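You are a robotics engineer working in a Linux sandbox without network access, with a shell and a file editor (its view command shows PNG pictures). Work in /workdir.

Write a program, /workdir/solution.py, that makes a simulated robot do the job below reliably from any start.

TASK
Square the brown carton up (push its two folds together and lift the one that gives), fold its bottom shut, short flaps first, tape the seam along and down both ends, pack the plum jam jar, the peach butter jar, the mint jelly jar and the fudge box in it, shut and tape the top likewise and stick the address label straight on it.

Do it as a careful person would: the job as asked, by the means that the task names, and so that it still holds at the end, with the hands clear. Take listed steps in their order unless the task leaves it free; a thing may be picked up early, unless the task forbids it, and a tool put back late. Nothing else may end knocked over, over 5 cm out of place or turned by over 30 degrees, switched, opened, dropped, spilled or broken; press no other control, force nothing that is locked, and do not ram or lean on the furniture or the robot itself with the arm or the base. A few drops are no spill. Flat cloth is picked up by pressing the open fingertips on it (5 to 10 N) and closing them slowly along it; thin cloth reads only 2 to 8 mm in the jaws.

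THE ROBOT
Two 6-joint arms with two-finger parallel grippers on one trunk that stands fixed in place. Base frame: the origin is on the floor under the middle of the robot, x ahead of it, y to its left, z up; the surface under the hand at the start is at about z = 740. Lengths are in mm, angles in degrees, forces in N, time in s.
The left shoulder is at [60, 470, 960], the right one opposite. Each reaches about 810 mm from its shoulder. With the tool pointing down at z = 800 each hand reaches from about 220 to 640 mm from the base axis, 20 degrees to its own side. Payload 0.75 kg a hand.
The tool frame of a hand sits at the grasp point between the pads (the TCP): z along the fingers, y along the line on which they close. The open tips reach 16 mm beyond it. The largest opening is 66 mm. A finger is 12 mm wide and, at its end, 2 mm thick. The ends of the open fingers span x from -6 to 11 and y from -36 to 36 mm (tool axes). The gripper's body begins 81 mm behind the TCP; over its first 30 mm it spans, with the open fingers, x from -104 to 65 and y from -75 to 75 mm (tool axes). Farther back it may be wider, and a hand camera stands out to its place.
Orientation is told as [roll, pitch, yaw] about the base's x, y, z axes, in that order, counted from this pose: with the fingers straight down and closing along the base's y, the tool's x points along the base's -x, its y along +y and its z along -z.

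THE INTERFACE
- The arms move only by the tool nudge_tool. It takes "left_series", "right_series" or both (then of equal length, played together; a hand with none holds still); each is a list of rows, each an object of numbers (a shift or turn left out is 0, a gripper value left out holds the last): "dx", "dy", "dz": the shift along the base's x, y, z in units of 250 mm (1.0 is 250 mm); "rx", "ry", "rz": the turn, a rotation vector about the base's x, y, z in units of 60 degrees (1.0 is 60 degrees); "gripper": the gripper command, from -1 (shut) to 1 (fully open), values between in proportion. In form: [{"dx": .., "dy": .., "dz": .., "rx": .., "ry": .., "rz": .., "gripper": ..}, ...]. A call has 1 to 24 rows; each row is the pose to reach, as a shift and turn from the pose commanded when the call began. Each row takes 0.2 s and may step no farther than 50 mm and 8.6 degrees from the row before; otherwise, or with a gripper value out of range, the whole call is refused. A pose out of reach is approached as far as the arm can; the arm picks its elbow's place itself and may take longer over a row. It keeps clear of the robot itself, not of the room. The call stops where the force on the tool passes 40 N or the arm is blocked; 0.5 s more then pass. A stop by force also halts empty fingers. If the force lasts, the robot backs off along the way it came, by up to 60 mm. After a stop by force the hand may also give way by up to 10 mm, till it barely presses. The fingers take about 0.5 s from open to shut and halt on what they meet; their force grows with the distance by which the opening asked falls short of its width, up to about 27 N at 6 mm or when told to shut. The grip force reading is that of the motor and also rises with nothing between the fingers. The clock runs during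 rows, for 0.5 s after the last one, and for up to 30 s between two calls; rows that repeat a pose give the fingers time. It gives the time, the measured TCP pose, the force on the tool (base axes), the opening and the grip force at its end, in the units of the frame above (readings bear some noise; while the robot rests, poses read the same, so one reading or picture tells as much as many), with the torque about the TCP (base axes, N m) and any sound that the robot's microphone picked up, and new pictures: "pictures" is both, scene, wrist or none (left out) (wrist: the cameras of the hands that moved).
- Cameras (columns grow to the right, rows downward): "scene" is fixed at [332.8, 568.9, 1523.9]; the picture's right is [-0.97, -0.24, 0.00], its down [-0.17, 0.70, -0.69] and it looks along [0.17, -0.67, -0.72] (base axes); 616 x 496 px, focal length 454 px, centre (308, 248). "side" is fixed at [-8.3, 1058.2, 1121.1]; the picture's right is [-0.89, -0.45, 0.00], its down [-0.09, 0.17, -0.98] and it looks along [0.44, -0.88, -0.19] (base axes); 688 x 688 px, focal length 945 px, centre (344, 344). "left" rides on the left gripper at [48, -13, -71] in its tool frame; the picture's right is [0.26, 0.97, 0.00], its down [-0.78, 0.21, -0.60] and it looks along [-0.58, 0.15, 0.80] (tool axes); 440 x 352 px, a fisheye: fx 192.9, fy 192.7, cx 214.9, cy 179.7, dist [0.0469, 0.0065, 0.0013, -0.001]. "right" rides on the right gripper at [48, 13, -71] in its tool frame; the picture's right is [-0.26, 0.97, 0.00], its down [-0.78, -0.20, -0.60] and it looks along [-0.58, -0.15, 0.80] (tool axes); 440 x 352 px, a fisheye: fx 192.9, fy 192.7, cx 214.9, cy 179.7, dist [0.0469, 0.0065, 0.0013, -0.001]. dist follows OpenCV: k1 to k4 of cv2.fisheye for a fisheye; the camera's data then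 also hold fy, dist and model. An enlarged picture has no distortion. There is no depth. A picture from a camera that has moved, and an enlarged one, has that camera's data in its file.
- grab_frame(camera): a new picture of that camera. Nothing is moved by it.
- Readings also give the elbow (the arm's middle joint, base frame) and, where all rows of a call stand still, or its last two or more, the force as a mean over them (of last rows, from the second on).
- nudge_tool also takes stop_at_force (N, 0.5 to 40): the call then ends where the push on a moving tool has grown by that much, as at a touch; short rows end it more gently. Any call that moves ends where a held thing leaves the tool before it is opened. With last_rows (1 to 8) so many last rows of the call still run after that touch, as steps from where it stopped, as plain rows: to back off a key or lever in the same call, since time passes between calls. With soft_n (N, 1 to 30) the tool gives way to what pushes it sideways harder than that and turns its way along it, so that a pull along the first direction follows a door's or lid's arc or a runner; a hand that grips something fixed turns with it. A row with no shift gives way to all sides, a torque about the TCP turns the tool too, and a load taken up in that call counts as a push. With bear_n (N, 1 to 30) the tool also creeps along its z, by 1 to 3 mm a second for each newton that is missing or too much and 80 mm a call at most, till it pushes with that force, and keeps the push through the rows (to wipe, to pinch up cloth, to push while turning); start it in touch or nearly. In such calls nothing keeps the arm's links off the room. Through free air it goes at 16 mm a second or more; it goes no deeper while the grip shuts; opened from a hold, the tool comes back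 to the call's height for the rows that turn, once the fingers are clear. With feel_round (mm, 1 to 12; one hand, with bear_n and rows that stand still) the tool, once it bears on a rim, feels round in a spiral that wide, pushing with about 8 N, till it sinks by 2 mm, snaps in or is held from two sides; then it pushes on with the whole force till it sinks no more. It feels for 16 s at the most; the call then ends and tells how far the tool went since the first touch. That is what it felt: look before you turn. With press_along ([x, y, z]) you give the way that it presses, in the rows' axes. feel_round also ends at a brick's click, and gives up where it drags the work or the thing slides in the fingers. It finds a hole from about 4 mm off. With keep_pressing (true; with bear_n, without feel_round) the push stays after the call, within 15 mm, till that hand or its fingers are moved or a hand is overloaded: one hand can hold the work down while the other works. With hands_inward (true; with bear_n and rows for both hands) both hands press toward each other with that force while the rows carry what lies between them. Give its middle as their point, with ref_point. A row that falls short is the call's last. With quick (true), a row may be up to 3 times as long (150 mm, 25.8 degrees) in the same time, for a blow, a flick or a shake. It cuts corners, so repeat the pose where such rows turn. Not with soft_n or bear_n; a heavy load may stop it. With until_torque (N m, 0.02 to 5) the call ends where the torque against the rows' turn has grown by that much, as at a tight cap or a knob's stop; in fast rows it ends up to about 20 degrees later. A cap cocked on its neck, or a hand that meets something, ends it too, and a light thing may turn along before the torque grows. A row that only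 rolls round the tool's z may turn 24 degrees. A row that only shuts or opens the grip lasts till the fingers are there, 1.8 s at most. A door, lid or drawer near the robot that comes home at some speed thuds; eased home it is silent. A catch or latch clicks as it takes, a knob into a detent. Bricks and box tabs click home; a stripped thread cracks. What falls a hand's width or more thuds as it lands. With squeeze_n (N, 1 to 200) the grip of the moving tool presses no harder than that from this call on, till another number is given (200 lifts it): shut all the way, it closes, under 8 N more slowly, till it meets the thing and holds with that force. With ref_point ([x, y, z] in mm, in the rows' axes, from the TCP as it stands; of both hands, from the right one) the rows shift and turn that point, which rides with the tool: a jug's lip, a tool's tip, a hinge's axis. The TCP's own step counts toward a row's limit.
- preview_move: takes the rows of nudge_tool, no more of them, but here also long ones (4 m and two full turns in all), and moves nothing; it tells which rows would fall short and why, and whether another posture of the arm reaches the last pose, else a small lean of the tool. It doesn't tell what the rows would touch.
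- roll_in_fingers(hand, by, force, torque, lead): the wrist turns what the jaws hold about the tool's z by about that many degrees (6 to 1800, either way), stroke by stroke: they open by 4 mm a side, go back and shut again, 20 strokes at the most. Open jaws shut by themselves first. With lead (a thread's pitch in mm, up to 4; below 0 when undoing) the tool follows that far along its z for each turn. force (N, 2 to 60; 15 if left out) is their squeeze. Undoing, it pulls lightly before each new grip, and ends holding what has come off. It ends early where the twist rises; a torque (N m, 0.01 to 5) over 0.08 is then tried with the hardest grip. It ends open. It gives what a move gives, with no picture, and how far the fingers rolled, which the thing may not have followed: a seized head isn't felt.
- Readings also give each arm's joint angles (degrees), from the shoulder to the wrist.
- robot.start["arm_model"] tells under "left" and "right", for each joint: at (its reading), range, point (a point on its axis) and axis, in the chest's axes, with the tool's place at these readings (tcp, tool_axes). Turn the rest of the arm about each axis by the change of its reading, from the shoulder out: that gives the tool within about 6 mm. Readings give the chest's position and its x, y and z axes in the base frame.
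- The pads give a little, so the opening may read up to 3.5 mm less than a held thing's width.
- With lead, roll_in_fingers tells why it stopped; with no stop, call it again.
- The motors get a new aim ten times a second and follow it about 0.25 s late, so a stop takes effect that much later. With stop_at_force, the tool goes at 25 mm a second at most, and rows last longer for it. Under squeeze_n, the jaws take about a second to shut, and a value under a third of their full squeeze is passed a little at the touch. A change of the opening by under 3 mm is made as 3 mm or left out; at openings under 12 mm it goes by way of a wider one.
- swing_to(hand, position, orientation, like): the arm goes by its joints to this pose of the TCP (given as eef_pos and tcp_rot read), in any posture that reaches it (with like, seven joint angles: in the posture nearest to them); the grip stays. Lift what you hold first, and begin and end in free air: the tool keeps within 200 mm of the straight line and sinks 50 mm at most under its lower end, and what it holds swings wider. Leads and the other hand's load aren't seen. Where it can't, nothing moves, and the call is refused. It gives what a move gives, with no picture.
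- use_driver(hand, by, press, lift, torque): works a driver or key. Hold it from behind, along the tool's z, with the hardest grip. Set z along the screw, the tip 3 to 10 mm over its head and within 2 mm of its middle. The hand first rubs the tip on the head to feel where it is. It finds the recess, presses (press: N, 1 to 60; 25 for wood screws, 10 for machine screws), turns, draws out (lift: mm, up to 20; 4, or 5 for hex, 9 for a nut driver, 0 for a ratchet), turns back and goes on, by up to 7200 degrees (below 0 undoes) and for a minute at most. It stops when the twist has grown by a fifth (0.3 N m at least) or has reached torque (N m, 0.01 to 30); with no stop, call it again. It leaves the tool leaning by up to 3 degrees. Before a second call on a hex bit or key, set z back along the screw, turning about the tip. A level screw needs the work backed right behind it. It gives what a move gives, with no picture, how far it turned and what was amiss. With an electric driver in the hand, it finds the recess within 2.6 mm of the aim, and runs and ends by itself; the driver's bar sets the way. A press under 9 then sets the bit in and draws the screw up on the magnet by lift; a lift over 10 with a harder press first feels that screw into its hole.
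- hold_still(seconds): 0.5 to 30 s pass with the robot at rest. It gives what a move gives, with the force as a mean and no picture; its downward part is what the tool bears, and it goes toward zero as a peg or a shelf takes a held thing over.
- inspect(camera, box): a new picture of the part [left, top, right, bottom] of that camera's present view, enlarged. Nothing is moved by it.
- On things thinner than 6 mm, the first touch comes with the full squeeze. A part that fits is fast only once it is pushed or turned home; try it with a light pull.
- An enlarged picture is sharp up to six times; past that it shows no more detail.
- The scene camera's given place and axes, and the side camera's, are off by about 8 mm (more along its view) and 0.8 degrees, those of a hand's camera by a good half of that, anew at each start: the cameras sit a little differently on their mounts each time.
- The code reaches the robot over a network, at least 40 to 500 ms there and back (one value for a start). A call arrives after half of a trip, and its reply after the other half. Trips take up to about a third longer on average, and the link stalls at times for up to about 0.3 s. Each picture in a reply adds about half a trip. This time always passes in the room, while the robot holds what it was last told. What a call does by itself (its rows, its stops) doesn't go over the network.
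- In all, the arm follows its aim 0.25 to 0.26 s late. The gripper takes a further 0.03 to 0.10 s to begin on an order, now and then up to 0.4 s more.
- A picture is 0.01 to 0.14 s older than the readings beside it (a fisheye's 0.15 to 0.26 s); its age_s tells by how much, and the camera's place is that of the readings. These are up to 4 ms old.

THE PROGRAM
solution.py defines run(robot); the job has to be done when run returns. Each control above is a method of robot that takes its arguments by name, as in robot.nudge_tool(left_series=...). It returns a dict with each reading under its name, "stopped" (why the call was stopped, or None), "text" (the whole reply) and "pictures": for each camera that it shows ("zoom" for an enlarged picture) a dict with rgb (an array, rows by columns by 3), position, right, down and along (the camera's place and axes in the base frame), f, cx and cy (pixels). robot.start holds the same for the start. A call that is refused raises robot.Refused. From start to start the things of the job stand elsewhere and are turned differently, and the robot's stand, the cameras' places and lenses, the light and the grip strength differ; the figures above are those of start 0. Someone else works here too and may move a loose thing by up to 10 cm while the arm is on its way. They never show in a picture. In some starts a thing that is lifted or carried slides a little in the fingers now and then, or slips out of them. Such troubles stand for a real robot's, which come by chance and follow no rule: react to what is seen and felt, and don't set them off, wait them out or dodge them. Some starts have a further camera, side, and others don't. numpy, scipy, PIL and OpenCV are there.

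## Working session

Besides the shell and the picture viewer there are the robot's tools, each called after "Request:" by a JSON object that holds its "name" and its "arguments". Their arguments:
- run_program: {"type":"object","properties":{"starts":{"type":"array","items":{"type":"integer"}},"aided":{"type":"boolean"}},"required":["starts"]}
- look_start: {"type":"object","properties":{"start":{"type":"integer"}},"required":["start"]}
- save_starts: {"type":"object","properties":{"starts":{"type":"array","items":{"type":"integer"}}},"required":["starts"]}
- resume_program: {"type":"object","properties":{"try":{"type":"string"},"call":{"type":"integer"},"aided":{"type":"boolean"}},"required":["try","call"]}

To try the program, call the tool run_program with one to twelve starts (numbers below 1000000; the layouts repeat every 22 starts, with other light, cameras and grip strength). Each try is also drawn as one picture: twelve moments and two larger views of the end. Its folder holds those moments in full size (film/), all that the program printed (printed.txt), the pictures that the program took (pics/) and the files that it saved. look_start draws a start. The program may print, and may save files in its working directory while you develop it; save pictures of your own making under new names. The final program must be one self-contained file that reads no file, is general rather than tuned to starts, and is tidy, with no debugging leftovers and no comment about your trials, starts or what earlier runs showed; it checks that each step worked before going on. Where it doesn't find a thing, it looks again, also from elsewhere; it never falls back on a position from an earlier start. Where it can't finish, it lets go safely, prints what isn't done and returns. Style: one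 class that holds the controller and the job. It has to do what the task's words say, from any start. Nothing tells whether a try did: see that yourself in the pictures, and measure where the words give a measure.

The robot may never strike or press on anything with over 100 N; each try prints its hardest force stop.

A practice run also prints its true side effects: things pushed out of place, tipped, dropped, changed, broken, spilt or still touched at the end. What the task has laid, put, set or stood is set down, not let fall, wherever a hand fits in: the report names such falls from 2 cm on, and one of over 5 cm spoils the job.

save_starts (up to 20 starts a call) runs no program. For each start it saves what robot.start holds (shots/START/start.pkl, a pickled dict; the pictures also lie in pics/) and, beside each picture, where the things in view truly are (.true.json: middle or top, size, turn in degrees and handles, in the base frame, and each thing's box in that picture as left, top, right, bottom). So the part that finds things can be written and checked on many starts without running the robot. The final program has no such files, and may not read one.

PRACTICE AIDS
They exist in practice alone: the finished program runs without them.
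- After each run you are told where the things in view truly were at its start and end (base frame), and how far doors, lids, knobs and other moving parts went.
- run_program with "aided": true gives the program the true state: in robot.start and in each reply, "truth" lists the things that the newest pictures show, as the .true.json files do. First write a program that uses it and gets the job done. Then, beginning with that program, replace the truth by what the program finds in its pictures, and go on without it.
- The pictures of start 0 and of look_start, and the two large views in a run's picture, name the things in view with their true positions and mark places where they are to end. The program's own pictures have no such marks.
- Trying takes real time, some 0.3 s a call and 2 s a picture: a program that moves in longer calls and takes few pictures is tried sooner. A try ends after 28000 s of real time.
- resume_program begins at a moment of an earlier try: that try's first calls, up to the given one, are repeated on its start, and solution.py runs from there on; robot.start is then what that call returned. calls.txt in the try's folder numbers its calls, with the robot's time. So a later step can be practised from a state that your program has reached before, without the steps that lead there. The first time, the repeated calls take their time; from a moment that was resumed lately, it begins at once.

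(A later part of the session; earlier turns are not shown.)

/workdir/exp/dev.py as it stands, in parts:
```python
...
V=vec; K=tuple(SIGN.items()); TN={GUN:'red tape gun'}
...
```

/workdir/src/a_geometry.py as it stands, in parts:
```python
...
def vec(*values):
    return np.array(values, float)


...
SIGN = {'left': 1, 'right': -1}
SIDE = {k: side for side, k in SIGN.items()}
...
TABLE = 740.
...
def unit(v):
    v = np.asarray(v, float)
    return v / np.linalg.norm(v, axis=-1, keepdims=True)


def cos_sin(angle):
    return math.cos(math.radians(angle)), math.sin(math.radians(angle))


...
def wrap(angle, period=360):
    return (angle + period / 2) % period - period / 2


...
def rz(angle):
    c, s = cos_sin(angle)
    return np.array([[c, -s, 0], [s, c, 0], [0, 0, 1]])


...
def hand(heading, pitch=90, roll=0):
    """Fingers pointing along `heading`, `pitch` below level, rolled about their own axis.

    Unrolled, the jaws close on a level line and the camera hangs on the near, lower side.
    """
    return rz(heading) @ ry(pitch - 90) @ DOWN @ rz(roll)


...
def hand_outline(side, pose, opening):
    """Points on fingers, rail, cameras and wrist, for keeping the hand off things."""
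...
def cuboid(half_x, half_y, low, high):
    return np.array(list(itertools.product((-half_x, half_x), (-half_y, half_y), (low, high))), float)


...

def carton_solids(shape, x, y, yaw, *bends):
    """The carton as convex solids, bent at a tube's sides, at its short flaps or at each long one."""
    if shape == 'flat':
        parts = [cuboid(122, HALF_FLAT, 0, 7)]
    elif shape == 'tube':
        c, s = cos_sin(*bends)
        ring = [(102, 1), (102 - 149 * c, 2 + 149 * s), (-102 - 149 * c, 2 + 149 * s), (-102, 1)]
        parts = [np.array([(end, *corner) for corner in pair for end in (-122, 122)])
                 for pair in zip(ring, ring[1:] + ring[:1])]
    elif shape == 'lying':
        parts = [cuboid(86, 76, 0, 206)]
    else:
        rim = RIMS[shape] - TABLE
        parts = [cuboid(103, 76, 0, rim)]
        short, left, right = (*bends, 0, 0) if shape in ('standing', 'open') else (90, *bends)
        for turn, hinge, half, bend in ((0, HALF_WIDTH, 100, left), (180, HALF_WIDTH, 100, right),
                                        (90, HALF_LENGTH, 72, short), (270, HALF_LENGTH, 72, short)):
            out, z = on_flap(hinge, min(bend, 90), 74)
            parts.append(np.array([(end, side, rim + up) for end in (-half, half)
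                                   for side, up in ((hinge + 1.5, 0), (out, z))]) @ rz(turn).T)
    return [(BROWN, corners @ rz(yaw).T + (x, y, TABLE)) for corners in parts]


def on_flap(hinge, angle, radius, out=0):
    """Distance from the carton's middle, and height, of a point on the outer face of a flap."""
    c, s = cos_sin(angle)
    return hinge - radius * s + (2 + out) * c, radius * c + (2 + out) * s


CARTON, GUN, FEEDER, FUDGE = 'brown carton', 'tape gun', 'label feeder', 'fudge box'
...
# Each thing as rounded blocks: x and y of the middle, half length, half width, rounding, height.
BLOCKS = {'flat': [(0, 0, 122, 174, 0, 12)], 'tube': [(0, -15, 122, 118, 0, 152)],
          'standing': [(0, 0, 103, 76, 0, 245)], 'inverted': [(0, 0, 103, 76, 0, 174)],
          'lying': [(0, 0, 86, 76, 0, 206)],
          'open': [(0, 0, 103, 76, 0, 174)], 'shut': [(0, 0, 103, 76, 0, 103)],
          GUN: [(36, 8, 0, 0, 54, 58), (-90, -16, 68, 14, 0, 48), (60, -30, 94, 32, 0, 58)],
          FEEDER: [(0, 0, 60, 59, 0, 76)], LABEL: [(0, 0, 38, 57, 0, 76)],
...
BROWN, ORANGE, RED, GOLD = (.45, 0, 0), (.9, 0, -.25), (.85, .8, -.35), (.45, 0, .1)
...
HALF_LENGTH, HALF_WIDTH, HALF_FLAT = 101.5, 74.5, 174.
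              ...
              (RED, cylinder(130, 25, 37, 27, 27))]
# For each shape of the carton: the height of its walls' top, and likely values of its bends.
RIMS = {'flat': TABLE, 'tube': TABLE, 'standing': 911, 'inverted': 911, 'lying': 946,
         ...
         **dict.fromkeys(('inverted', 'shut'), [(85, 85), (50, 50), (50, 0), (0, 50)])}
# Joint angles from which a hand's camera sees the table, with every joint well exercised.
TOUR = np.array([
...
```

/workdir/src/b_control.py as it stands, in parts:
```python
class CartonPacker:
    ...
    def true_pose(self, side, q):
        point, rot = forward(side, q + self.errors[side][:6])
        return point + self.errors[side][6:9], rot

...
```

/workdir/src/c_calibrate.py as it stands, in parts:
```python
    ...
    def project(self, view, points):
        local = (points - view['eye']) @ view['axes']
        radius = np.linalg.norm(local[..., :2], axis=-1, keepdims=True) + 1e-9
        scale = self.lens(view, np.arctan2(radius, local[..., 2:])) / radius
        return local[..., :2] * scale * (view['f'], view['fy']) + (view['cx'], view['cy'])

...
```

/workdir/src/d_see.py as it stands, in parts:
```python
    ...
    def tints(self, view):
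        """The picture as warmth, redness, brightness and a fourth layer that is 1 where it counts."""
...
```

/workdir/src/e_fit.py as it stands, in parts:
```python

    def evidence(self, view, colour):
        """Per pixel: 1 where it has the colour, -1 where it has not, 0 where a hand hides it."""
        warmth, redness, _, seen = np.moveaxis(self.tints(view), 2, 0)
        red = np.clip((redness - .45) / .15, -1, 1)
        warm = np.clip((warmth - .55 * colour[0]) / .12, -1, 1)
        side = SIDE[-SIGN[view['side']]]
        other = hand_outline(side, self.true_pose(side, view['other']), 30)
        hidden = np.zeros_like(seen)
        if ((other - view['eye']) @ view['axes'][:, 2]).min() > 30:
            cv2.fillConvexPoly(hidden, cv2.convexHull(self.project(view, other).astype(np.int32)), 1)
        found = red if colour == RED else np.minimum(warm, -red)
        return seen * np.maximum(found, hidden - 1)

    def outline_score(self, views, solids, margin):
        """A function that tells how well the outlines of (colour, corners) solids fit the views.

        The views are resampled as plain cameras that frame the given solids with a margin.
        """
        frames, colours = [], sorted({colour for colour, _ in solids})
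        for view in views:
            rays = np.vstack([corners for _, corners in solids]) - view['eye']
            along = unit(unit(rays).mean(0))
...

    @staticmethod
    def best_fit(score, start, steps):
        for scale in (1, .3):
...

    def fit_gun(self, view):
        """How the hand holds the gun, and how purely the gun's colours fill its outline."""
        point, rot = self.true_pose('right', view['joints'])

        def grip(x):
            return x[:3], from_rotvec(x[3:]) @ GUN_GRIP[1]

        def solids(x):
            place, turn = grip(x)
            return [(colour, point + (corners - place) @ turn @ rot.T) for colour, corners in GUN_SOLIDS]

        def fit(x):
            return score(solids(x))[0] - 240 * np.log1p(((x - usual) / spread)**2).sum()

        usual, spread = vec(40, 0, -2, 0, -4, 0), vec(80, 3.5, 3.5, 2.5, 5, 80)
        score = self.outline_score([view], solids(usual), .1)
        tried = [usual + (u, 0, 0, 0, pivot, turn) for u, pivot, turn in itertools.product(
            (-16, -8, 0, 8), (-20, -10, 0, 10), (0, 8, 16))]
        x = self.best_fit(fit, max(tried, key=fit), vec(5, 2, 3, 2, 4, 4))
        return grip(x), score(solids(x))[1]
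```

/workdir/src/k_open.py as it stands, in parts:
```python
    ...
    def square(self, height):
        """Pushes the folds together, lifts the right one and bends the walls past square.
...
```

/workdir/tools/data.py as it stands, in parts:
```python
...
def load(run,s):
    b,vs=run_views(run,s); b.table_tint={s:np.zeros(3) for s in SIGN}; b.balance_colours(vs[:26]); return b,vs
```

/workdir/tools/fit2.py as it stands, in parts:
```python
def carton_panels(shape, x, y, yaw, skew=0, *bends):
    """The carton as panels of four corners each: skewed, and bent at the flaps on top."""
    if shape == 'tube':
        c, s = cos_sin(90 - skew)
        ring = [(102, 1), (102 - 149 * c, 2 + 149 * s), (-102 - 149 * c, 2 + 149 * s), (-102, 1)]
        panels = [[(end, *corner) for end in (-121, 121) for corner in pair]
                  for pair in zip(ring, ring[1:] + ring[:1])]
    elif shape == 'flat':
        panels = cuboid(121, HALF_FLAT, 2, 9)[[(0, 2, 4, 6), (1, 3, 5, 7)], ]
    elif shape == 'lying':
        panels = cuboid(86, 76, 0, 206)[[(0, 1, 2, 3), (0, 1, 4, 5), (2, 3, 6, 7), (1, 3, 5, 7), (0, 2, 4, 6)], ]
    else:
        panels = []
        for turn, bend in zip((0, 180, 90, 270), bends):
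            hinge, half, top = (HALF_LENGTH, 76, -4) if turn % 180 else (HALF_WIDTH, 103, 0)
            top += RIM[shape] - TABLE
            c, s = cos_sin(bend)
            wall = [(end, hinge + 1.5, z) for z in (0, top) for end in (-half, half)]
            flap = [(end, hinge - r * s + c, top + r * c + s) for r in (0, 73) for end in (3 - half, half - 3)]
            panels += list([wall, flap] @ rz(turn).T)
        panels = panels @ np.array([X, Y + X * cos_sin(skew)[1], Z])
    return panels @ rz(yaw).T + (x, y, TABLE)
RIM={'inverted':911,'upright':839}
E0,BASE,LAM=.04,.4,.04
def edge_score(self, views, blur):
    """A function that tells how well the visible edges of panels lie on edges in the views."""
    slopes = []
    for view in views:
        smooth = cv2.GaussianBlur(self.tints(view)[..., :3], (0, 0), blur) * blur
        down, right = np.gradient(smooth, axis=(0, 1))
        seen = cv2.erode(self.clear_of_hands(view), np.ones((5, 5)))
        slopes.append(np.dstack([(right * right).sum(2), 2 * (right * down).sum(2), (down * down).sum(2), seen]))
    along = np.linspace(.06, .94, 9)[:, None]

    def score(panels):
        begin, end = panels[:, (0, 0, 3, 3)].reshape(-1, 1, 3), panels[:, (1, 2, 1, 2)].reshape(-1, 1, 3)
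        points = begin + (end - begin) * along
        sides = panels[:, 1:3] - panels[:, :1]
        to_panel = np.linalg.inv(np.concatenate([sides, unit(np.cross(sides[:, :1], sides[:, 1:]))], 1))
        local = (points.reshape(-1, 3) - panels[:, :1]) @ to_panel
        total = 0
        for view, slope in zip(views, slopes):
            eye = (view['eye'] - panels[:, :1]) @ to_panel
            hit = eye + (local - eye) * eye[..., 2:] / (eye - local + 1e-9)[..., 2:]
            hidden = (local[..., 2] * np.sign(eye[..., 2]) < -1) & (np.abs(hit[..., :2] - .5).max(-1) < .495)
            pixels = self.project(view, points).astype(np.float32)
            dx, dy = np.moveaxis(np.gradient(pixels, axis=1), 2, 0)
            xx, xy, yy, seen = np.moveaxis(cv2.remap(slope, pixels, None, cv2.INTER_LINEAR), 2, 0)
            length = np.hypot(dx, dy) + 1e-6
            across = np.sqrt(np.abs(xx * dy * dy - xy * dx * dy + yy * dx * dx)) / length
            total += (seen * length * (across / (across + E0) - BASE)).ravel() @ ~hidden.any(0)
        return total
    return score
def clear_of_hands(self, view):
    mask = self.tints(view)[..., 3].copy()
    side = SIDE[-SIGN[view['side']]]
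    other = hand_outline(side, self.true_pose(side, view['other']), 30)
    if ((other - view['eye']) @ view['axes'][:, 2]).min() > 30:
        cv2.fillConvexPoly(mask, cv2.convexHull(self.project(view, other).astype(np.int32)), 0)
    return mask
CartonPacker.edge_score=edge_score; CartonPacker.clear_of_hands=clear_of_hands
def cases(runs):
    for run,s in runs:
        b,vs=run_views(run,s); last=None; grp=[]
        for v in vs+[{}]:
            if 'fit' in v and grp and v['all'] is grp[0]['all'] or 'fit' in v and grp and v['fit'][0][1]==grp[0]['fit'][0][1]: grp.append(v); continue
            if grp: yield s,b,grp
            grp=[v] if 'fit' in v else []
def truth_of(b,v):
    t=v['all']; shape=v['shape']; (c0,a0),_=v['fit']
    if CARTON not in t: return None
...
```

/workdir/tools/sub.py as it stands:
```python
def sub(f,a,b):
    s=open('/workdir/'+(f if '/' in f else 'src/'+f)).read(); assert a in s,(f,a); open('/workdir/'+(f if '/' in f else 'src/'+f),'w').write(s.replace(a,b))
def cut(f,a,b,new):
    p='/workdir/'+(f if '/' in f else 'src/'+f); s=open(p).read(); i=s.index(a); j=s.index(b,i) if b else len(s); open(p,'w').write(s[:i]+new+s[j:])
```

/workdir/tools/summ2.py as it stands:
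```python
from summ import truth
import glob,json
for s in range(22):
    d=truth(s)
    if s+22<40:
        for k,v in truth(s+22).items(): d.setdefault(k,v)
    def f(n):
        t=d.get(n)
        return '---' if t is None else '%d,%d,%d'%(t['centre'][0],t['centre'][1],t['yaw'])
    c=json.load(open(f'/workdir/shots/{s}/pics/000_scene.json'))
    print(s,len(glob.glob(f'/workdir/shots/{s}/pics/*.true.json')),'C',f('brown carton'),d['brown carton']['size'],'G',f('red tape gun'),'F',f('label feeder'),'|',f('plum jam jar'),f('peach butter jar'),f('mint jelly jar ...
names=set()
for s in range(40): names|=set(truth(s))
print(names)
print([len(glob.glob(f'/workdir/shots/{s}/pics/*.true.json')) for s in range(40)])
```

```bash
cd /workdir; cat tools/t3.py; echo ------; cat tools/t4.py; echo -----; cat tools/env.py; cat tools/data.py; cat lg; python3 tools/summ2.py
```

```text
import sys,time
exec(open('/workdir/tools/env.py').read()); exec(open('/workdir/tools/data.py').read()); exec(open('/tmp/fit2.py').read())
for a in sys.argv[2:]: exec(a)
cv2.setNumThreads(1)
R=[]
for s,b,g in cases([(81,int(k)) for k in sys.argv[1].split(',')]):
    r=truth_of(b,g[0])
    if not r: continue
    sh,xt=r; b.things=g[0]['things']; t0=time.process_time()
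    sc,_,x,pur=fit_carton2(b,g,[sh]); e=x-xt; e[:2]=(rz(-xt[2])@V(*e[:2],0))[:2]; e[2]=wrap(e[2],180)
    print(s,g[0]['step'],sh,len(g),'err',e[:4],xt[4:].round(),x[4:],'%.2f %.0fs'%(pur,time.process_time()-t0),flush=True)
------
# local accuracy of the edge score, started at the truth
import sys,time
exec(open('/workdir/tools/env.py').read()); exec(open('/workdir/tools/data.py').read()); exec(open('/tmp/fit2.py').read())
cv2.setNumThreads(1)
C=[(s,b,g,truth_of(b,g[0])) for s,b,g in cases([(81,int(k)) for k in sys.argv[1].split(',')]) if len(g)==2]
C=[c for c in C if c[3] and c[3][0] in('inverted','upright')]
for E0,BASE,blur in ((.04,.4,.8),(.1,.25,.8),(.3,.1,.8),(.02,.5,.8),(.1,.25,1.3),(.1,0,.8)):
    R={}
    for s,b,g,(sh,xt) in C:
        xt=np.nan_to_num(xt,nan=90); f=b.edge_score(g,blur); sc=V(1,1,.5,.7,1,1,1,1)
        r=minimize(lambda p:-f(carton_panels(sh,*(xt+p*sc))),np.zeros(8),method='BFGS',options=dict(eps=.3,maxiter=25))
        e=r.x*sc; e[:2]=(rz(-xt[2])@V(*e[:2],0))[:2]; R.setdefault(sh[:3]+('-open' if xt[4]<20 else '-mid' if xt[4]<70 else '-shut'),[]).append(e)
    print(E0,BASE,blur)
    for k,v in sorted(R.items()): print('  ',k,len(v),np.mean(v,0).round(1),np.std(v,0).round(1))
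-----
import glob
exec(''.join(open(f).read() for f in sorted(glob.glob('/workdir/src/[a-y]_*.py')))+'\nST=None\n'+open('/workdir/exp/dev.py').read())
import sys; sys.path.insert(0,'/workdir/tools')
exec(open('/workdir/tools/tcal.py').read().split("if __name__")[0]); from summ import truth as shot_truth
from PIL import Image
def run_views(run,s):
    ds=[pickle.load(open(f,'rb')) for f in sorted(glob.glob('/workdir/runs/%03d_start%d/views*.pkl'%(run,s)))]; b=offline(); b.errors=ds[0]['errors']; b.table_tint=ds[0].get('tint'); b.gauge=ds[0].get('gauge')
    return b,[b.place_camera(v) for d in ds for v in d['views']]
def tours():
    E=pickle.load(open('/workdir/data/errors.pkl','rb'))
    for n in (2,3,14):
        b=offline(); b.errors=E[n]; vs,t=tour(b,n); yield n,b,vs,{**shot_truth(n),**t}
    for f in sorted(glob.glob('/workdir/runs/*/views.pkl')):
        r,s=f.split('/')[3].split('_start'); b,vs=run_views(int(r),int(s)); vs=[v for v in vs if v['by']=='survey'][:26]
        if vs and int(s) not in tours.seen:
            tours.seen.add(int(s)); t=dict(shot_truth(int(s)%22)) if int(s)<22 else {}
            for v in vs: t.update(v['truth'])
            yield int(s),b,vs,t
tours.seen={2,3,14}
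def sheet(ims,cols,path='/workdir/view/a.jpg'):
    h,w=ims[0].shape[:2]; M=np.zeros((h*((len(ims)-1)//cols+1),w*cols,3),'u1')
    for i,m in enumerate(ims): M[i//cols*h:][:h,i%cols*w:][:,:w]=m if m.ndim==3 else m[...,None]
    Image.fromarray(M).save(path,quality=88)
def draw(b,v,solids,col,im=None):
    im=v['rgb'].copy() if im is None else im
    for _,c in solids:
        n=len(c); prs=[(i,j) for i in range(n) for j in range(i) if (n==8 and bin(i^j).count('1')==1) or (n==4 and i^j!=3) or (n>8 and i-j==2)]
        for i,j in prs: cv2.polylines(im,[(b.project(v,np.linspace(c[i],c[j],9))*16).astype(np.int32)],False,col,1,cv2.LINE_AA,4)
    return im
def load(run,s):
    b,vs=run_views(run,s); b.table_tint={s:np.zeros(3) for s in SIGN}; b.balance_colours(vs[:26]); return b,vs
#!/bin/bash
# usage: ./lg run start [from-step [width]]
f=/workdir/runs/$(printf %03d $1)_start$2/log.txt
sed -n "/^== ${3:-}/,\$p" $f | grep -v '^File\|^\^\|^~\|^self\.' | sed 's/\[ /[/g; s/brown carton//g' | cut -c1-${4:-170}
0 4 C 447,60,-79 [200.0, 96.0, 4.0] G 439,-263,6 F 479,301,-54 | 674,227,-86 618,63,-141 595,-428,21 455,-438,-142 [332.8, 568.9, 1523.9] [740.0, 743.0]
1 4 C 465,32,-90 [200.0, 96.0, 4.0] G 489,-313,6 F 441,330,-90 | 465,185,-122 686,249,137 575,-487,116 468,-491,-56 [165.5, 653.2, 1374.9] [740.0, 743.0]
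2 4 C 465,82,-90 [200.0, 96.0, 4.0] G --- F 441,380,-90 | 665,209,-21 664,446,-117 583,-393,-55 712,-365,94 [1204.2, 324.1, 1563.6] [740.0, 743.0]
3 4 C 419,161,-101 [200.0, 96.0, 4.0] G 439,-213,6 F 428,463,-56 | 563,370,15 584,476,-104 501,-444,-145 684,-348,-18 [-72.2, 986.8, 1682.6] [740.0, 743.0]
4 4 C 409,-12,-74 [200.0, 96.0, 4.0] G 439,-363,6 F --- | 569,288,84 689,328,153 727,-484,-175 336,-528,-174 [90.3, 720.1, 1744.0] [740.0, 743.0]
5 4 C 465,182,-90 [200.0, 96.0, 4.0] G 489,-163,6 F 441,480,-90 | 648,325,-102 493,345,-11 650,-309,-155 527,-335,-108 [8.7, 944.8, 1706.4] [740.0, 743.0]
6 4 C 415,132,-90 [200.0, 96.0, 4.0] G 439,-213,6 F 391,430,-90 | 279,447,-25 630,157,79 593,-56,69 501,-423,-166 [-31.9, 1422.6, 1757.2] [740.0, 743.0]
7 4 C 453,36,-100 [200.0, 96.0, 4.0] G 439,-313,6 F 391,330,-90 | 508,362,-164 283,252,31 405,-509,-80 529,-451,39 [996.4, 244.8, 1656.7] [740.0, 743.0]
8 4 C 386,99,-85 [200.0, 96.0, 4.0] G --- F 454,354,-122 | 620,-123,-42 642,270,167 545,-446,100 741,-407,-13 [12.9, -617.6, 1690.2] [740.0, 743.0]
9 4 C 402,13,-82 [200.0, 96.0, 4.0] G --- F 523,301,-65 | 486,439,29 504,176,174 561,-446,-170 661,-170,172 [222.6, -578.9, 1658.4] [740.0, 743.0]
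10 4 C 425,117,-95 [200.0, 96.0, 4.0] G 439,-213,6 F 409,441,-103 | 531,321,68 379,308,-78 706,-194,-50 404,-459,36 [35.5, 1244.1, 2030.1] [740.0, 743.0]
11 4 C 384,72,-79 [200.0, 96.0, 4.0] G --- F 385,280,-85 | 597,365,-34 431,476,-103 459,-510,74 681,-314,71 [-360.8, 430.1, 1966.3] [740.0, 743.0]
12 4 C 443,7,-71 [200.0, 96.0, 4.0] G 489,-363,6 F --- | 650,-94,-150 694,172,-123 748,-460,-147 527,-538,-96 [377.0, 554.2, 1597.8] [740.0, 743.0]
13 4 C 501,161,-92 [200.0, 96.0, 4.0] G 439,-213,6 F 391,430,-90 | 507,366,-42 634,317,-69 664,-345,-157 563,-383,175 [282.3, -519.6, 1620.7] [740.0, 743.0]
14 4 C 386,21,20 [200.0, 96.0, 4.0] G 439,-313,6 F 379,255,-72 | 642,171,-117 588,284,141 664,-423,-89 474,-163,59 [161.4, 1072.6, 1955.6] [740.0, 743.0]
15 4 C 475,-2,-109 [200.0, 96.0, 4.0] G 439,-413,6 F 352,243,-86 | 561,210,69 651,-87,-65 329,-549,-86 643,-213,41 [1123.8, 684.9, 1645.3] [740.0, 743.0]
16 4 C 395,25,-91 [200.0, 96.0, 4.0] G 439,-313,6 F 518,394,-77 | 688,231,-163 439,236,-159 648,-356,7 615,-144,-161 [206.0, 745.7, 1414.7] [740.0, 743.0]
17 4 C 416,-11,-99 [200.0, 96.0, 4.0] G --- F 429,288,-95 | 640,378,106 503,162,83 651,-199,123 685,-422,43 [748.2, -484.6, 1699.3] [740.0, 743.0]
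18 4 C 369,-97,-62 [200.0, 96.0, 4.0] G 439,-413,6 F 476,196,-119 | 616,-104,-114 512,355,9 433,-595,84 649,-278,35 [383.5, 573.5, 1620.6] [740.0, 743.0]
19 4 C 401,107,-75 [200.0, 96.0, 4.0] G 439,-213,6 F --- | 608,142,15 497,286,-42 686,-239,56 423,-390,13 [-44.3, 363.5, 1676.9] [740.0, 743.0]
20 4 C 451,50,-91 [200.0, 96.0, 4.0] G 439,-263,6 F 449,296,-85 | 598,195,-175 598,282,41 662,-90,76 493,-469,102 [1312.7, -261.3, 1812.1] [740.0, 743.0]
21 4 C 415,132,-90 [200.0, 96.0, 4.0] G 439,-213,6 F 391,430,-90 | 630,59,-81 623,299,-121 518,-406,36 658,-238,30 [13.7, 909.4, 1716.7] [740.0, 743.0]
{'plum jam jar', 'brown carton front top flap', 'brown carton front bottom flap', 'brown carton inside', 'brown carton right wall', 'brown carton', 'brown carton right bottom flap', 'peach butter jar', 'brown carton right top flap', 'fudge box', 'red tape gun', 'brown carton back top flap', 'brown carton left bottom flap', 'label feeder', 'mint jelly jar', 'address label', 'brown carton left wall', 'brown carton left top flap', 'brown carton back bottom flap', 'brown carton back wall'}
[4, 4, 4, 4, 4, 4, 4, 4, 4, 4, 4, 4, 4, 4, 4, 4, 4, 4, 4, 4, 4, 4, 4, 4, 4, 4, 4, 4, 4, 4, 4, 4, 4, 4, 4, 4, 4, 4, 4, 4]
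```

```bash
cd /workdir; grep -h -i "reach\|left the tool\|short" runs/0{7,8}*/log.txt | cut -c1-260 | sed 's/[0-9.]\+/N/g' | sort | uniq -c | sort -rn | head -12; grep -h -i "out of reach" -r runs/08*/ --include=*.txt | cut -c1-400 | head -4; cat runs/083_start14/printed.txt | head -30 | cut -c1-420
```

```text
     25 ! crease_short_flaps:N ['stopped in row N (left hand): the held thing left the tool; the commanded pose is now the measured one']
     19 ! crease_short_flaps:N ['stopped in row N (right hand): the held thing left the tool; the commanded pose is now the measured one']
      6 ! settle:N ['left hand out of reach, approached as far as the arm can: row N (row N: joint N at its end (N is at the should']
      5 ! run:N ['left hand out of reach, approached as far as the arm can: row N (row N: joint N at its end (N is at the should']
      5 ! back_off:N ["left hand out of reach, approached as far as the arm can: row N (row N: the arm can't take that pose from this"]
      4 ! run:N ['stopped in row N (left hand): the held thing left the tool; the commanded pose is now the measured one']
      3 ! settle:N ['right hand out of reach, approached as far as the arm can: row N (row N: joint N at its end (N is at the shoul']
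      3 ! put_in:N ['right hand out of reach, approached as far as the arm can: row N (row N: joint N at its end (N is at the shoul']
      2 left hand would fall short: row N, N, N, N, N, N, N, N, N, N, N, N, N, N, N, N, N, N, N (row N: joint N at its end (N is at the shoulder); short by N mm and N degrees; no clear posture reaches the last pose from here; it does with the tool turne
      2 ! settle:N ['left hand out of reach, approached as far as the arm can: row N (row N: joint N at its end (N is at the shou']
      2 ! settle:N ["left hand out of reach, approached as far as the arm can: row N (row N: the arm would meet the robot's body; s"]
      2 ! roll:N ['right hand out of reach, approached as far as the arm can: row N (row N: joint N at its end (N is at the shoul']
! back_off:1686 ["left hand out of reach, approached as far as the arm can: row 1 (row 1: the arm can't take that pose from this"]
! back_off:1686 ["left hand out of reach, approached as far as the arm can: row 1 (row 1: the arm can't take that pose from this"]
! put_in:1256 ['right hand out of reach, approached as far as the arm can: row 1 (row 1: joint 6 at its end (1 is at the shoul']
! settle:435 ['right hand out of reach, approached as far as the arm can: row 3 (row 3: joint 6 at its end (1 is at the shoul']
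```

```bash
cd /workdir; ./lg 81 5 survey 150 | grep -v '^\[' | head -120
```

```text
sed: can't read /workdir/runs/081_start5/log.txt: No such file or directory
```

```bash
cd /workdir; ls runs | tail -14; grep -h "out of reach" -r runs/ --include=*.txt | cut -c1-330 | awk 'length>200' | head -3; ./lg 80 5 survey 130 | grep -v '^\[' | head -100
```

```text
079_start9
080_start1
080_start13
080_start5
081_start10
081_start11
081_start13
081_start14
081_start15
081_start18
081_start3
081_start6
082_start18
083_start14
  ! ['left hand out of reach, approached as far as the arm can: row 1 (row 1: joint 2 at its end (1 is at the shoulder); short by 9.0 mm and 0.0 degrees)', "stopped in row 1 (left hand): the force on the tool changed by as much as was asked (hand on the other arm); the commanded pose now lies on the row's "]
  ! ['left hand out of reach, approached as far as the arm can: row 1 (row 1: joint 2 at its end (1 is at the shoulder); short by 11.0 mm and 0.0 degrees)', "stopped in row 1 (left hand): the force on the tool changed by as much as was asked (hand on the other arm); the commanded pose now lies on the row's "]
== survey 0
inliers 8981 [-0. -0.1 -0.3 1. -1.4 -0.6] [-0.1 -0.1 -0.5 -0.3 -0.2 0.6]
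! found brow 0.83 tape 0.72 addr 0.76 fudg 0.79 plum 0.58 peac 0.56 mint 0.56
gauge [5.1 -0.1 -0.2] plum[1 0] peac[-1 0] mint[0 0] fudg[0 0] addr[0 1] tape[0 0]
== lane 90
! seen plum jam jar 0.56 [2. 1. 0.] 0.0
err [2.7 0.6]
! seen plum jam jar 0.49 [3. 0. 0.] 0
err [5.7 0.6]
picked plum jam jar -15.0 0 | l e[-1 0 -7] F[1 0 -6] o51 | r e[3 0 2] F[-2 1 0] o66
aside plum jam jar [600. 400. 740.] | l e[-2 1 -2] F[0 0 1] o51 | r e[3 0 2] F[-1 0 0] o66
! seen peach butter jar 0.56 [3. 2. 0.] 0.0
err [1.6 2. ]
! seen peach butter jar 0.53 [3. 1. 0.] 0
err [4.6 3. ]
picked peach butter jar 15.0 0 | l e[-1 1 -4] F[-1 -1 -5] o51 | r e[3 0 2] F[0 0 0] o66
aside peach butter jar [600. 520. 740.] | l e[-1 3 -3] F[-1 -2 3] o51 | r e[4 0 2] F[0 1 0] o66
== open 148
! carton flat [471.8 104.8 740. ] -0.6 10 0.87
err [1.3 -3.3] -0.4 tilt 0 bw=178 fbf=0 lbf=0 ltf=0 lw=2 rbf=-0 rw=2
room -8 [450. 112. 740.] -10 | l e[-1 0 0] F[4 0 0] o66 | r e[0 1 0] F[-5 -4 -2] o66
dragged | l e[10 -4 15] F[5 -2 8] o0 | r e[15 -1 17] F[12 6 3] o0
! carton flat [457.7 109.1 740. ] -6.9 14 0.88
err [2.1 -3.3] -0.6 tilt 0 btf=0 bw=178 fbf=0 lbf=0 lw=2 rbf=-0 rw=2
room -2 [450. 112. 740.] -10 | l e[-1 1 0] F[1 0 0] o66 | r e[-1 0 -1] F[1 1 0] o66
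dragged | l e[9 -3 16] F[3 -1 12] o0 | r e[12 -1 17] F[10 5 4] o0
! carton flat [452.9 110.6 740. ] -8.2 -4 0.87
err [0.6 -3.1] -1.0 tilt 0 btf=0 bw=178 fbf=0 lbf=0 lw=2 rbf=-0 rw=2
room 7 [450. 112. 740.] -10 | l e[-2 1 0] F[2 0 -1] o66 | r e[-1 -1 -1] F[1 0 0] o66
dragged | l e[8 0 15] F[-1 2 14] o0 | r e[10 0 17] F[10 6 5] o0
! carton flat [454.9 111.6 740. ] -9.7 5 0.87
err [2. -2.1] -0.5 tilt 0 btf=0 bw=178 fbf=0 lbf=0 lw=2 rbf=-0 rw=2
room 10 [450. 112. 740.] -10 | l e[-1 2 -1] F[2 -1 0] o66 | r e[-1 0 0] F[0 1 0] o66
floor [2.4 1.8] | l e[0 -1 7] F[-14 6 17] o65 | r e[0 1 7] F[-9 -11 12] o65
flat 350 | l e[3 10 0] F[-2 13 8] o66 | r e[3 -10 -5] F[-8 -17 1] o66
gave 9 | l e[6 18 1] F[-3 19 12] o66 | r e[3 -6 -3] F[-1 -6 -2] o66
56 | l e[2 5 0] F[8 8 3] o66 | r e[8 -4 22] F[3 -3 11] o66
57 | l e[-3 7 -8] F[-4 12 2] o66 | r e[8 -3 20] F[4 -1 9] o66
square | l e[-3 -3 -4] F[1 2 0] o66 | r e[4 0 16] F[-3 -7 10] o66
half | l e[-5 -5 -7] F[4 -2 -4] o66 | r e[5 1 15] F[7 7 7] o66
bent | l e[5 13 -14] F[-1 17 -4] o66 | r e[13 -17 10] F[4 -11 9] o66
! carton tube [438.7 3.6 740. ] 1.7 91 0.88
err [1.6 2.3] 0.9 tilt 0 bbf=0 btf=0 bw=90 lbf=0 lw=90 rbf=-0 rtf=1.5 rw=90
== stand 256
pinched | l e[1 -1 0] F[-2 3 4] o2 | r e[2 -2 -1] F[-1 -4 2] o2
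stood | l e[-1 0 6] F[6 -6 9] o2 | r e[0 -1 1] F[9 11 4] o2
! carton standing [387.8 12.6 911. ] -89.3 18 0.85
err [4.1 -3.9] -0.0 tilt 90 bbf=0 fbf=1.3 lbf=-0.4 ltf=0 lw=88.7 rbf=0.1 rtf=1.5 rw=88.7
! crease_short_flaps:1089 ['stopped in row 3 (left hand): the held thing left the tool; the commanded pose is now the measured one
! crease_short_flaps:1089 ['stopped in row 3 (left hand): the held thing left the tool; the commanded pose is now the measured one
creased | l e[0 0 0] F[2 -2 2] o9 | r e[0 0 0] F[2 3 3] o13
! carton standing [393.2 11.4 911. ] -87.6 93 0.84
err [4.7 -3.6] -0.3 tilt 90 bbf=0 fbf=1.3 lbf=90 ltf=-0 lw=87.8 rbf=93.3 rtf=1.3 rw=87.8
== bottom 314
pinched | l e[3 -1 -1] F[-5 2 2] o2 | r e[-1 -1 2] F[-2 0 -1] o66
turned | l e[1 -3 -1] F[-1 3 2] o2 | r e[-1 -1 2] F[1 1 0] o66
! carton standing [395.1 35.8 911. ] -27.2 7 0.97
err [-1.8 4.6] -2.0 tilt 90 bbf=-0.2 btf=-0.1 bw=92.7 fbf=1.3 lbf=90 ltf=-0 lw=87.3 rbf=93.3 rw=87.3
right | l e[5 2 -2] F[2 6 2] o2 | r e[2 2 11] F[0 -3 9] o0
rolled | l e[4 1 -1] F[4 -4 0] o2 | r e[2 2 10] F[-2 -1 10] o0
hold | l e[1 -5 18] F[1 -1 14] o0 | r e[2 2 2] F[2 4 0] o50
! carton inverted [398.9 40.3 911. ] -26.2 96 0.98
err [-8.5 3.6] -0.0 tilt 90 bbf=85.1 bw=88.8 fbf=90.5 ftf=1.2 lbf=91.7 ltf=-0 lw=91.2 rbf=93.2 rw=91.2
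== tape1 370
! seen tape gun 0.62 [-1.7 0. 0. ] 0.0
! seen tape gun 0.56 [0. 0. 0.] 0.0
err [-1.8 1. ] 1
! grip [44. -0.6 -3.1] [0.7 -2.2 -0. ] 0.85
! grip [37.1 -0.7 -0.7] [-0.2 -4.4 -1.2] 0.76
! grip [37.9 -0.6 -2.3] [-0.2 -2.6 -0.5] 0.75
! taped 3 6 3 True
! grip [37.3 0.1 -3.3] [-0.1 -4.3 13.4] 0.9
! laid
! carton inverted [397. 34.4 911. ] -26.2 128 0.88
err [-7.6 -2.6] 0.0 tilt 90 bbf=90.1 bw=88.8 fbf=90.5 lbf=91.6 lw=91.2 rbf=93.3 rw=91.2
== flip 486
! flip to (array([400., 30., 0.]), -22) 0.0
squeezed | l e[8 12 -3] F[12 6 -2] o66 | r e[0 -2 0] F[-9 -14 3] o66
turned 1.7 | l e[11 9 0] F[6 10 0] o66 | r e[0 -3 -2] F[-6 -13 3] o66
set down | l e[13 8 2] F[2 13 1] o66 | r e[-2 -2 -2] F[-8 -15 3] o66
! carton lying [394.3 30.9 946. ] -24.6 10 0.87
err [-6. -0.1] -1.1 tilt 89 bbf=90.1 btf=1.1 bw=88.8 fbf=90.4 ftf=-0.8 rbf=92.6 rtf=1.3 rw=91.2
squeezed | l e[7 10 -4] F[10 9 -3] o66 | r e[2 -4 2] F[-8 -14 6] o66
turned 2.0 | l e[11 9 0] F[5 10 1] o66 | r e[0 -4 -5] F[-6 -12 3] o66
set down | l e[11 9 0] F[0 13 4] o66 | r e[0 -4 -6] F[-6 -12 2] o66
== pack 538
! carton open [398.2 30.9 840. ] -22.4 10 0.9
err [-0.8 -3.1] -0.2 tilt 90 btf=1.1 bw=88.8 ftf=-0.8 ltf=0.4 lw=91.2 rtf=1.3 rw=91.2
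! seen plum jam jar 0.58 [-6. 6. 66.] 30
err [0.4 2.4]
! seen plum jam jar 0.47 [2. 3. 0.] 0
err [2.4 5.4]
picked plum jam jar 45.0 0 | l e[0 2 -5] F[-1 1 -5] o51 | r e[2 0 1] F[-2 0 0] o66
in | l e[0 -1 1] F[1 -1 0] o51 | r e[2 0 1] F[-2 -1 0] o66
down | l e[0 -1 2] F[1 1 2] o51 | r e[2 0 0] F[-1 0 0] o66
! carton open [396.6 29.3 840. ] -22.3 10 0.89
err [0.3 -1.7] -1.1 tilt 90 btf=1.1 bw=88.8 ftf=-0.8 ltf=0.4 lw=91.2 rtf=-0.8 rw=91.2 plum[-48 -39 -60]
! seen peach butter jar 0.59 [0. -2. 66.] -75
err [2.9 -1.6]
! seen peach butter jar 0.55 [2. -4. 0.] 0
```

```bash
cd /workdir; python3 - <<'E'
import pickle
s=pickle.load(open('shots/0/start.pkl','rb'))
m=s['arm_model']['left']
print({k:(v if k!='joints' else [j['range'] for j in v]) for k,v in m.items()} if isinstance(m,dict) else m)
E
python3 - <<'E'
exec(open('/workdir/tools/sub.py').read())
cut('a_geometry.py','def carton_solids(','def on_flap(','''def carton_panels(shape, x, y, yaw, skew=0, *bends):
    """The carton as panels of four corners each, with its walls `skew` off square.

    The bends are those of the upper flaps: the long left and right, the short near and far one.
    """
    if shape == 'flat':
        panels = cuboid(121, HALF_FLAT, 2, 9)[np.array([(0, 2, 4, 6), (1, 3, 5, 7)])]
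    elif shape == 'tube':
        c, s = cos_sin(90 - skew)
        ring = [(102, 1), (102 - 149 * c, 2 + 149 * s), (-102 - 149 * c, 2 + 149 * s), (-102, 1)]
        panels = [[(end, *corner) for end in (-121, 121) for corner in pair]
                  for pair in zip(ring, ring[1:] + ring[:1])]
    elif shape == 'lying':
        panels = cuboid(86, 76, 0, 206)[np.array(
            [(0, 1, 2, 3), (0, 1, 4, 5), (2, 3, 6, 7), (1, 3, 5, 7), (0, 2, 4, 6)])]
    else:
        panels = []
        for turn, bend in zip((0, 180, 90, 270), bends):
            hinge, half, top = (HALF_LENGTH, 76, -4) if turn % 180 else (HALF_WIDTH, 103, 0)
            top += RIMS[shape] - TABLE
            c, s = cos_sin(bend)
            wall = [(end, hinge + 1.5, z) for z in (0, top) for end in (-half, half)]
            flap = [(end, hinge - r * s + c, top + r * c + s)
                    for r in (0, 73) for end in (3 - half, half - 3)]
            panels += list([wall, flap] @ rz(turn).T)
        panels = panels @ np.array([X, Y + X * cos_sin(skew)[1], Z])
    return panels @ rz(yaw).T + (x, y, TABLE)


''')
cut('a_geometry.py',"BLOCKS = {'flat'","          GUN: [(36","""BLOCKS = {'flat': [(0, 0, 122, 174, 0, 12)], 'tube': [(0, -15, 122, 118, 0, 152)],
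          'inverted': [(0, 0, 103, 76, 0, 245)], 'lying': [(0, 0, 86, 76, 0, 206)],
          'upright': [(0, 0, 103, 76, 0, 174)],
""")
cut('a_geometry.py',"# For each shape of the carton","# Joint angles from","""# For each shape of the carton: the height of its walls' top, and likely skews and bends.
RIMS = {'flat': TABLE, 'tube': TABLE, 'inverted': 911, 'lying': 946, 'upright': 840}
LIKELY = {'flat': [()], 'tube': [(80,), (50,), (15,)], 'lying': [()], **dict.fromkeys(
    ('inverted', 'upright'),
    [(0, 0, 0, 0, 0), (0, 0, 0, 85, 85), (0, 50, 50, 90, 90), (0, 88, 88, 90, 90)])}
""")
cut('e_fit.py','    def evidence(','    def outline_score(','''    def clear_of_hands(self, view):
        """Where a picture shows neither hand."""
        mask, side = self.tints(view)[..., 3].copy(), SIDE[-SIGN[view['side']]]
        other = hand_outline(side, self.true_pose(side, view['other']), 30)
        if ((other - view['eye']) @ view['axes'][:, 2]).min() > 30:
            cv2.fillConvexPoly(mask, cv2.convexHull(self.project(view, other).astype(np.int32)), 0)
        return mask

    def evidence(self, view, colour):
        """Per pixel: 1 where it has the colour, -1 where it has not, 0 where a hand hides it."""
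        warmth, redness, _, seen = np.moveaxis(self.tints(view), 2, 0)
        red = np.clip((redness - .45) / .15, -1, 1)
        warm = np.clip((warmth - .55 * colour[0]) / .12, -1, 1)
        found = red if colour == RED else np.minimum(warm, -red)
        return seen * np.maximum(found, -self.clear_of_hands(view))

''')
cut('e_fit.py','    @staticmethod\n    def best_fit','    def fit_gun(','''    def edge_score(self, views, blur):
        """A function that tells how well the visible edges of panels lie on edges in the views."""
        slopes, along = [], np.linspace(.06, .94, 9)[:, None]
        for view in views:
            smooth = cv2.GaussianBlur(self.tints(view)[..., :3], (0, 0), blur) * blur
            down, right = np.gradient(smooth, axis=(0, 1))
            slopes.append(np.dstack([(right**2).sum(2), 2 * (right * down).sum(2), (down**2).sum(2),
                                     cv2.erode(self.clear_of_hands(view), np.ones((5, 5)))]))

        def score(panels):
            begin, end = (panels[:, corners].reshape(-1, 1, 3) for corners in ([0, 0, 3, 3], [1, 2, 1, 2]))
            points, sides = begin + (end - begin) * along, panels[:, 1:3] - panels[:, :1]
            normals = unit(np.cross(sides[:, :1], sides[:, 1:]))
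            to_panel = np.linalg.inv(np.concatenate([sides, normals], 1))
            local, total = (points.reshape(-1, 3) - panels[:, :1]) @ to_panel, 0
            for view, slope in zip(views, slopes):
                eye = (view['eye'] - panels[:, :1]) @ to_panel
                hit = eye + (local - eye) * eye[..., 2:] / (eye - local + 1e-9)[..., 2:]
                hidden = ((local[..., 2] * np.sign(eye[..., 2]) < -1)
                          & (np.abs(hit[..., :2] - .5).max(-1) < .495)).any(0)
                pixels = self.project(view, points).astype(np.float32)
                dx, dy = np.moveaxis(np.gradient(pixels, axis=1), 2, 0)
                xx, xy, yy, seen = np.moveaxis(cv2.remap(slope, pixels, None, cv2.INTER_LINEAR), 2, 0)
                length = np.hypot(dx, dy) + 1e-6
                across = np.sqrt(np.abs(xx * dy * dy - xy * dx * dy + yy * dx * dx)) / length
                total += (seen * length * (across / (across + .1) - .25)).ravel() @ ~hidden
            return total
        return score

    @staticmethod
    def best_fit(score, start, steps):
        """Improves the first values of `start`, as many as there are steps."""
        x, rest = start[:len(steps)], start[len(steps):]
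        for scale in (1, .3):
            simplex = x + np.vstack([0 * steps, np.diag(steps * scale)])
            x = minimize(lambda x: -score(np.r_[x, rest]), x, method='Nelder-Mead', options={
                'initial_simplex': simplex, 'xatol': .15, 'fatol': math.inf, 'maxfev': 500}).x
        return np.r_[x, rest]

    def fit_carton(self, views, shape):
        """How well a shape fits, the best values for its panels, and how purely brown they are.

        The outline finds the carton; the edges then give its flaps and its exact place.
        """
        centre, yaw = self.things[CARTON]
        frame = carton_panels('inverted', *centre[:2], yaw, *LIKELY['inverted'][0])
        outline = self.outline_score(views, [(BROWN, panel) for panel in frame], .25)
        rough, fine = self.edge_score(views, 1.8), self.edge_score(views, .8)

        def brown(x, part=0):
            return outline([(BROWN, panel) for panel in carton_panels(shape, *x)])[part]

        def near(x):
            return brown(x) / 40 + rough(carton_panels(shape, *x))

        def misfit(x):
            return (x[3]**2 / 8 if len(x) > 4 else 0) - fine(carton_panels(shape, *x))

        steps = vec(20, 20, 12, 12)[:4 if shape == 'tube' else 3]
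        tried = [vec(centre[0] + x, centre[1] + y, yaw + turn, *rest)
                 for x, y, turn, rest in itertools.product(
                     (0, -55, 55), (0, -55, 55), (0, -30, 30, -60, 60, 90), LIKELY[shape])]
        starts = [max(tried[:len(LIKELY[shape])], key=brown)] + sorted(tried, key=brown)[-3:]
        x = max((self.best_fit(brown, start, steps) for start in starts), key=near)
        if shape != 'tube':
            x[2] = yaw + wrap(x[2] - yaw, 180)
        for part in (.25, .15):
            for i in range(4, len(x)):
                x = max((np.r_[x[:i], bend, x[i + 1:]] for bend in range(-15, 121 if i > 5 else 94, 3)),
                        key=near)
            x = self.best_fit(near, x, steps * part)
        x = minimize(misfit, x, method='L-BFGS-B', bounds=np.c_[x - 6, x + 6],
                     options={'eps': .2, 'maxiter': 30}).x
        return near(x), x, brown(x, 1)

''')
E
cat > tools/t5.py <<'E'
import sys,time
exec(open('/workdir/tools/env.py').read()); exec(open('/workdir/tools/data.py').read())
s_=open('/workdir/tools/fit2.py').read(); exec(s_[s_.index('def cases'):s_.index('PRESET=')])
cv2.setNumThreads(1)
for s,b,g in cases([(int(sys.argv[1]),int(k)) for k in sys.argv[2].split(',')]):
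    r=truth_of(b,g[0])
    if not r: continue
    sh,xt=r; b.things=g[0]['things']; t0=time.process_time()
    sc,x,pur=b.fit_carton(g,sh); e=x-xt; e[:2]=(rz(-xt[2])@V(*e[:2],0))[:2]; e[2]=wrap(e[2],180); t1=time.process_time()-t0
    o={'flat':'tube','tube':'flat','lying':'upright'}.get(sh)
    print(s,g[0]['step'][:4],sh[:3],len(g),e[:4].round(),xt[4:].round(),x[4:].round(),'%.2f %.0f %.0fs'%(pur,sc,t1),'other %.0f %s'%(lambda r:(r[0],r[1][3:4]))(b.fit_carton(g,o)) if o else '',flush=True)
E
(python3 tools/t5.py 81 11 > /tmp/o1 2>&1 &  python3 tools/t5.py 81 3,18 > /tmp/o2 2>&1; wait); cat /tmp/o1 /tmp/o2 | sed 's/\. / /g; s/\.\]/]/g; s/  */ /g'
```

```text
{'at': [52.19, 18.63, 0.0, 71.95, 0.06, 90.18, 52.03], 'range': [[-175.0, 175.0], [-104.0, 70.0], [0.0, 0.0], [2.0, 178.0], [-175.0, 175.0], [-105.0, 126.0], [-175.0, 175.0]], 'point': [[60.0, 470.0, -48.0], [60.0, 470.0, 0.0], [60.0, 470.0, 0.0], [153.3, 349.7, 265.3], [275.9, 191.7, 263.3], [337.2, 112.7, 262.2], [336.3, 113.7, 157.5]], 'axis': [[0.0, 0.0, -1.0], [0.7901, 0.613, 0.0], [0.0, 0.0, 0.0], [0.7901, 0.613, 0.0], [-0.613, 0.79, 0.0101], [0.7901, 0.613, -0.001], [0.0089, -0.0099, 0.9999]], 'slides': [False, False, False, False, False, False, False], 'tcp': [335.5, 114.7, 62.5], 'tool_axes': [[-1.0, 0.0019, 0.0081], [0.002, 1.0, 0.0099], [-0.0081, 0.0099, -0.9999]]}
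11 open fla 2 [-1 -0 -0] [] [] 0.90 669 0s other 806 [88.25]
11 open fla 2 [ 0 -0 0] [] [] 0.87 695 0s other 792 [87.71]
11 open fla 2 [ 0 -0 -0] [] [] 0.92 682 0s other 751 [86.95]
11 open fla 2 [-0 -1 0] [] [] 0.89 676 0s other 746 [87.86]
11 open tub 2 [-1 -1 0 1] [] [] 0.94 988 0s other 347 []
11 bott inv 2 [-2 -2 2 -1] [0 1 0 1] [ 0 -3 1 -5] 0.86 1033 1s 
11 bott inv 2 [-1 -2 2 -1] [ 0 1 91 91] [-0 -3 90 90] 0.85 1349 1s 
11 bott inv 1 [ 1 -0 -1 -2] [-0 1 91 91] [ 2 -4 69 92] 0.92 467 1s 
11 bott inv 1 [-0 -3 1 0] [85 91 94 95] [86 92 57 89] 0.87 509 1s 
11 bott inv 2 [ 1 1 -2 -3] [50 53 90 91] [51 63 87 87] 0.92 1251 1s 
11 bott inv 1 [ 3 -0 -2 -4] [85 90 90 91] [85 92 60 90] 0.89 512 1s 
11 bott inv 2 [ 1 1 -2 -3] [90 90 91 91] [81 81 90 89] 0.85 1115 1s 
11 flip lyi 2 [ 2 -1 -1] [] [] 0.81 988 0s other 454 [-0.08]
11 pack upr 2 [ 1 1 -1 -1] [ 0 -1 -0 0] [ 2 -6 -4 3] 0.88 718 2s 
11 pack upr 2 [ 3 1 -2 -2] [ 0 -1 -0 0] [ 2 -5 1 4] 0.88 709 1s 
11 pack upr 2 [ 2 1 -1 -2] [ 0 -1 -0 0] [ 2 -5 -2 1] 0.90 726 2s 
11 pack upr 2 [ 1 1 -1 -1] [ 0 -1 -2 0] [ 2 -5 1 -2] 0.87 705 2s 
11 top upr 2 [ 2 -0 -1 -1] [ 0 -1 -2 0] [ 1 -4 -1 -0] 0.87 716 2s 
11 top upr 1 [ 2 -2 -0 -0] [86 90 90 90] [92 91 90 91] 0.89 435 1s 
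11 top upr 2 [ 1 1 -1 -2] [90 90 90 90] [79 79 90 90] 0.75 949 1s 
3 open fla 2 [ 3 -0 1] [] [] 0.86 644 0s other 739 [85.96]
3 open fla 2 [ 3 -0 1] [] [] 0.85 706 0s other 798 [87.76]
3 open tub 2 [1 1 0 1] [] [] 0.92 822 1s other 360 []
3 bott inv 2 [ 0 1 1 -0] [-1 1 -1 -0] [-2 -2 -3 -3] 0.84 991 1s 
3 bott inv 2 [-1 1 1 -1] [-1 1 80 81] [-0 6 84 84] 0.88 1182 1s 
3 bott inv 1 [ 2 3 -2 -2] [-0 1 80 80] [ 6 -0 66 87] 0.93 434 1s 
3 bott inv 2 [ 4 -1 -2 -2] [ 8 7 80 81] [ 3 12 3 1] 0.80 981 1s 
3 bott inv 1 [ 2 2 -1 -2] [ 2 6 80 80] [ 9 3 72 87] 0.94 445 1s 
3 bott inv 2 [ 3 -0 -1 -1] [ 9 7 80 81] [ 3 15 3 3] 0.81 917 1s 
3 bott inv 1 [ 3 2 -2 -3] [ 2 7 80 80] [ 9 3 72 87] 0.93 447 1s 
3 bott inv 2 [ 5 -1 -1 -1] [10 8 80 81] [ 3 15 3 9] 0.82 917 1s 
3 bott inv 1 [ 2 2 -1 -2] [ 2 7 80 80] [12 3 72 87] 0.95 459 1s 
3 bott inv 2 [ 4 -0 -1 -2] [10 8 80 82] [ 3 15 3 9] 0.82 876 1s 
3 bott inv 1 [ 2 2 -1 -3] [ 2 7 80 80] [12 2 72 87] 0.95 454 1s 
18 open fla 2 [ 0 -3 0] [] [] 0.93 686 0s other 738 [87.68]
18 open fla 2 [ 0 -1 -0] [] [] 0.90 643 0s other 741 [87.68]
18 open tub 2 [-1 -2 -1 0] [] [] 0.90 985 1s other 270 []
18 bott inv 2 [-2 -2 1 -0] [ 0 1 -0 1] [-1 -2 4 3] 0.88 1014 1s 
18 bott inv 2 [-1 -4 1 -1] [ 0 0 108 17] [ -2 -2 108 20] 0.87 1045 2s 
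18 bott inv 1 [ 1 1 -2 -3] [ 0 0 102 17] [ 3 -6 66 15] 0.88 417 1s 
18 bott inv 2 [-5 -3 -1 -4] [ 1 1 87 17] [ 1 6 0 16] 0.87 897 2s 
18 bott inv 2 [ 1 -3 -3 -3] [ 1 2 109 17] [ 2 6 -15 6] 0.83 884 1s 
18 bott inv 1 [ 0 1 -2 -3] [ 0 1 103 17] [14 -6 54 5] 0.91 426 1s 
18 bott inv 2 [-3 1 -2 -3] [ 1 1 95 17] [ 9 3 6 18] 0.89 856 1s 
18 bott inv 1 [-1 2 -4 -3] [ 0 1 95 17] [ 9 3 54 4] 0.90 394 1s 
18 bott inv 2 [ 1 -2 -1 -2] [ 1 1 95 18] [ 0 3 3 18] 0.88 805 1s 
18 bott inv 2 [-0 3 -3 -2] [ 1 -0 105 17] [ 1 -0 75 2] 0.86 657 1s 
18 bott inv 1 [-1 2 -2 -3] [ 0 -0 104 17] [ 3 3 66 6] 0.89 419 1s 
18 bott inv 2 [-3 -3 -1 -2] [ 1 1 97 18] [ 2 4 3 18] 0.88 886 1s 
18 bott inv 1 [-1 3 -3 -3] [ 0 1 97 18] [ 9 2 69 4] 0.91 400 1s 
```

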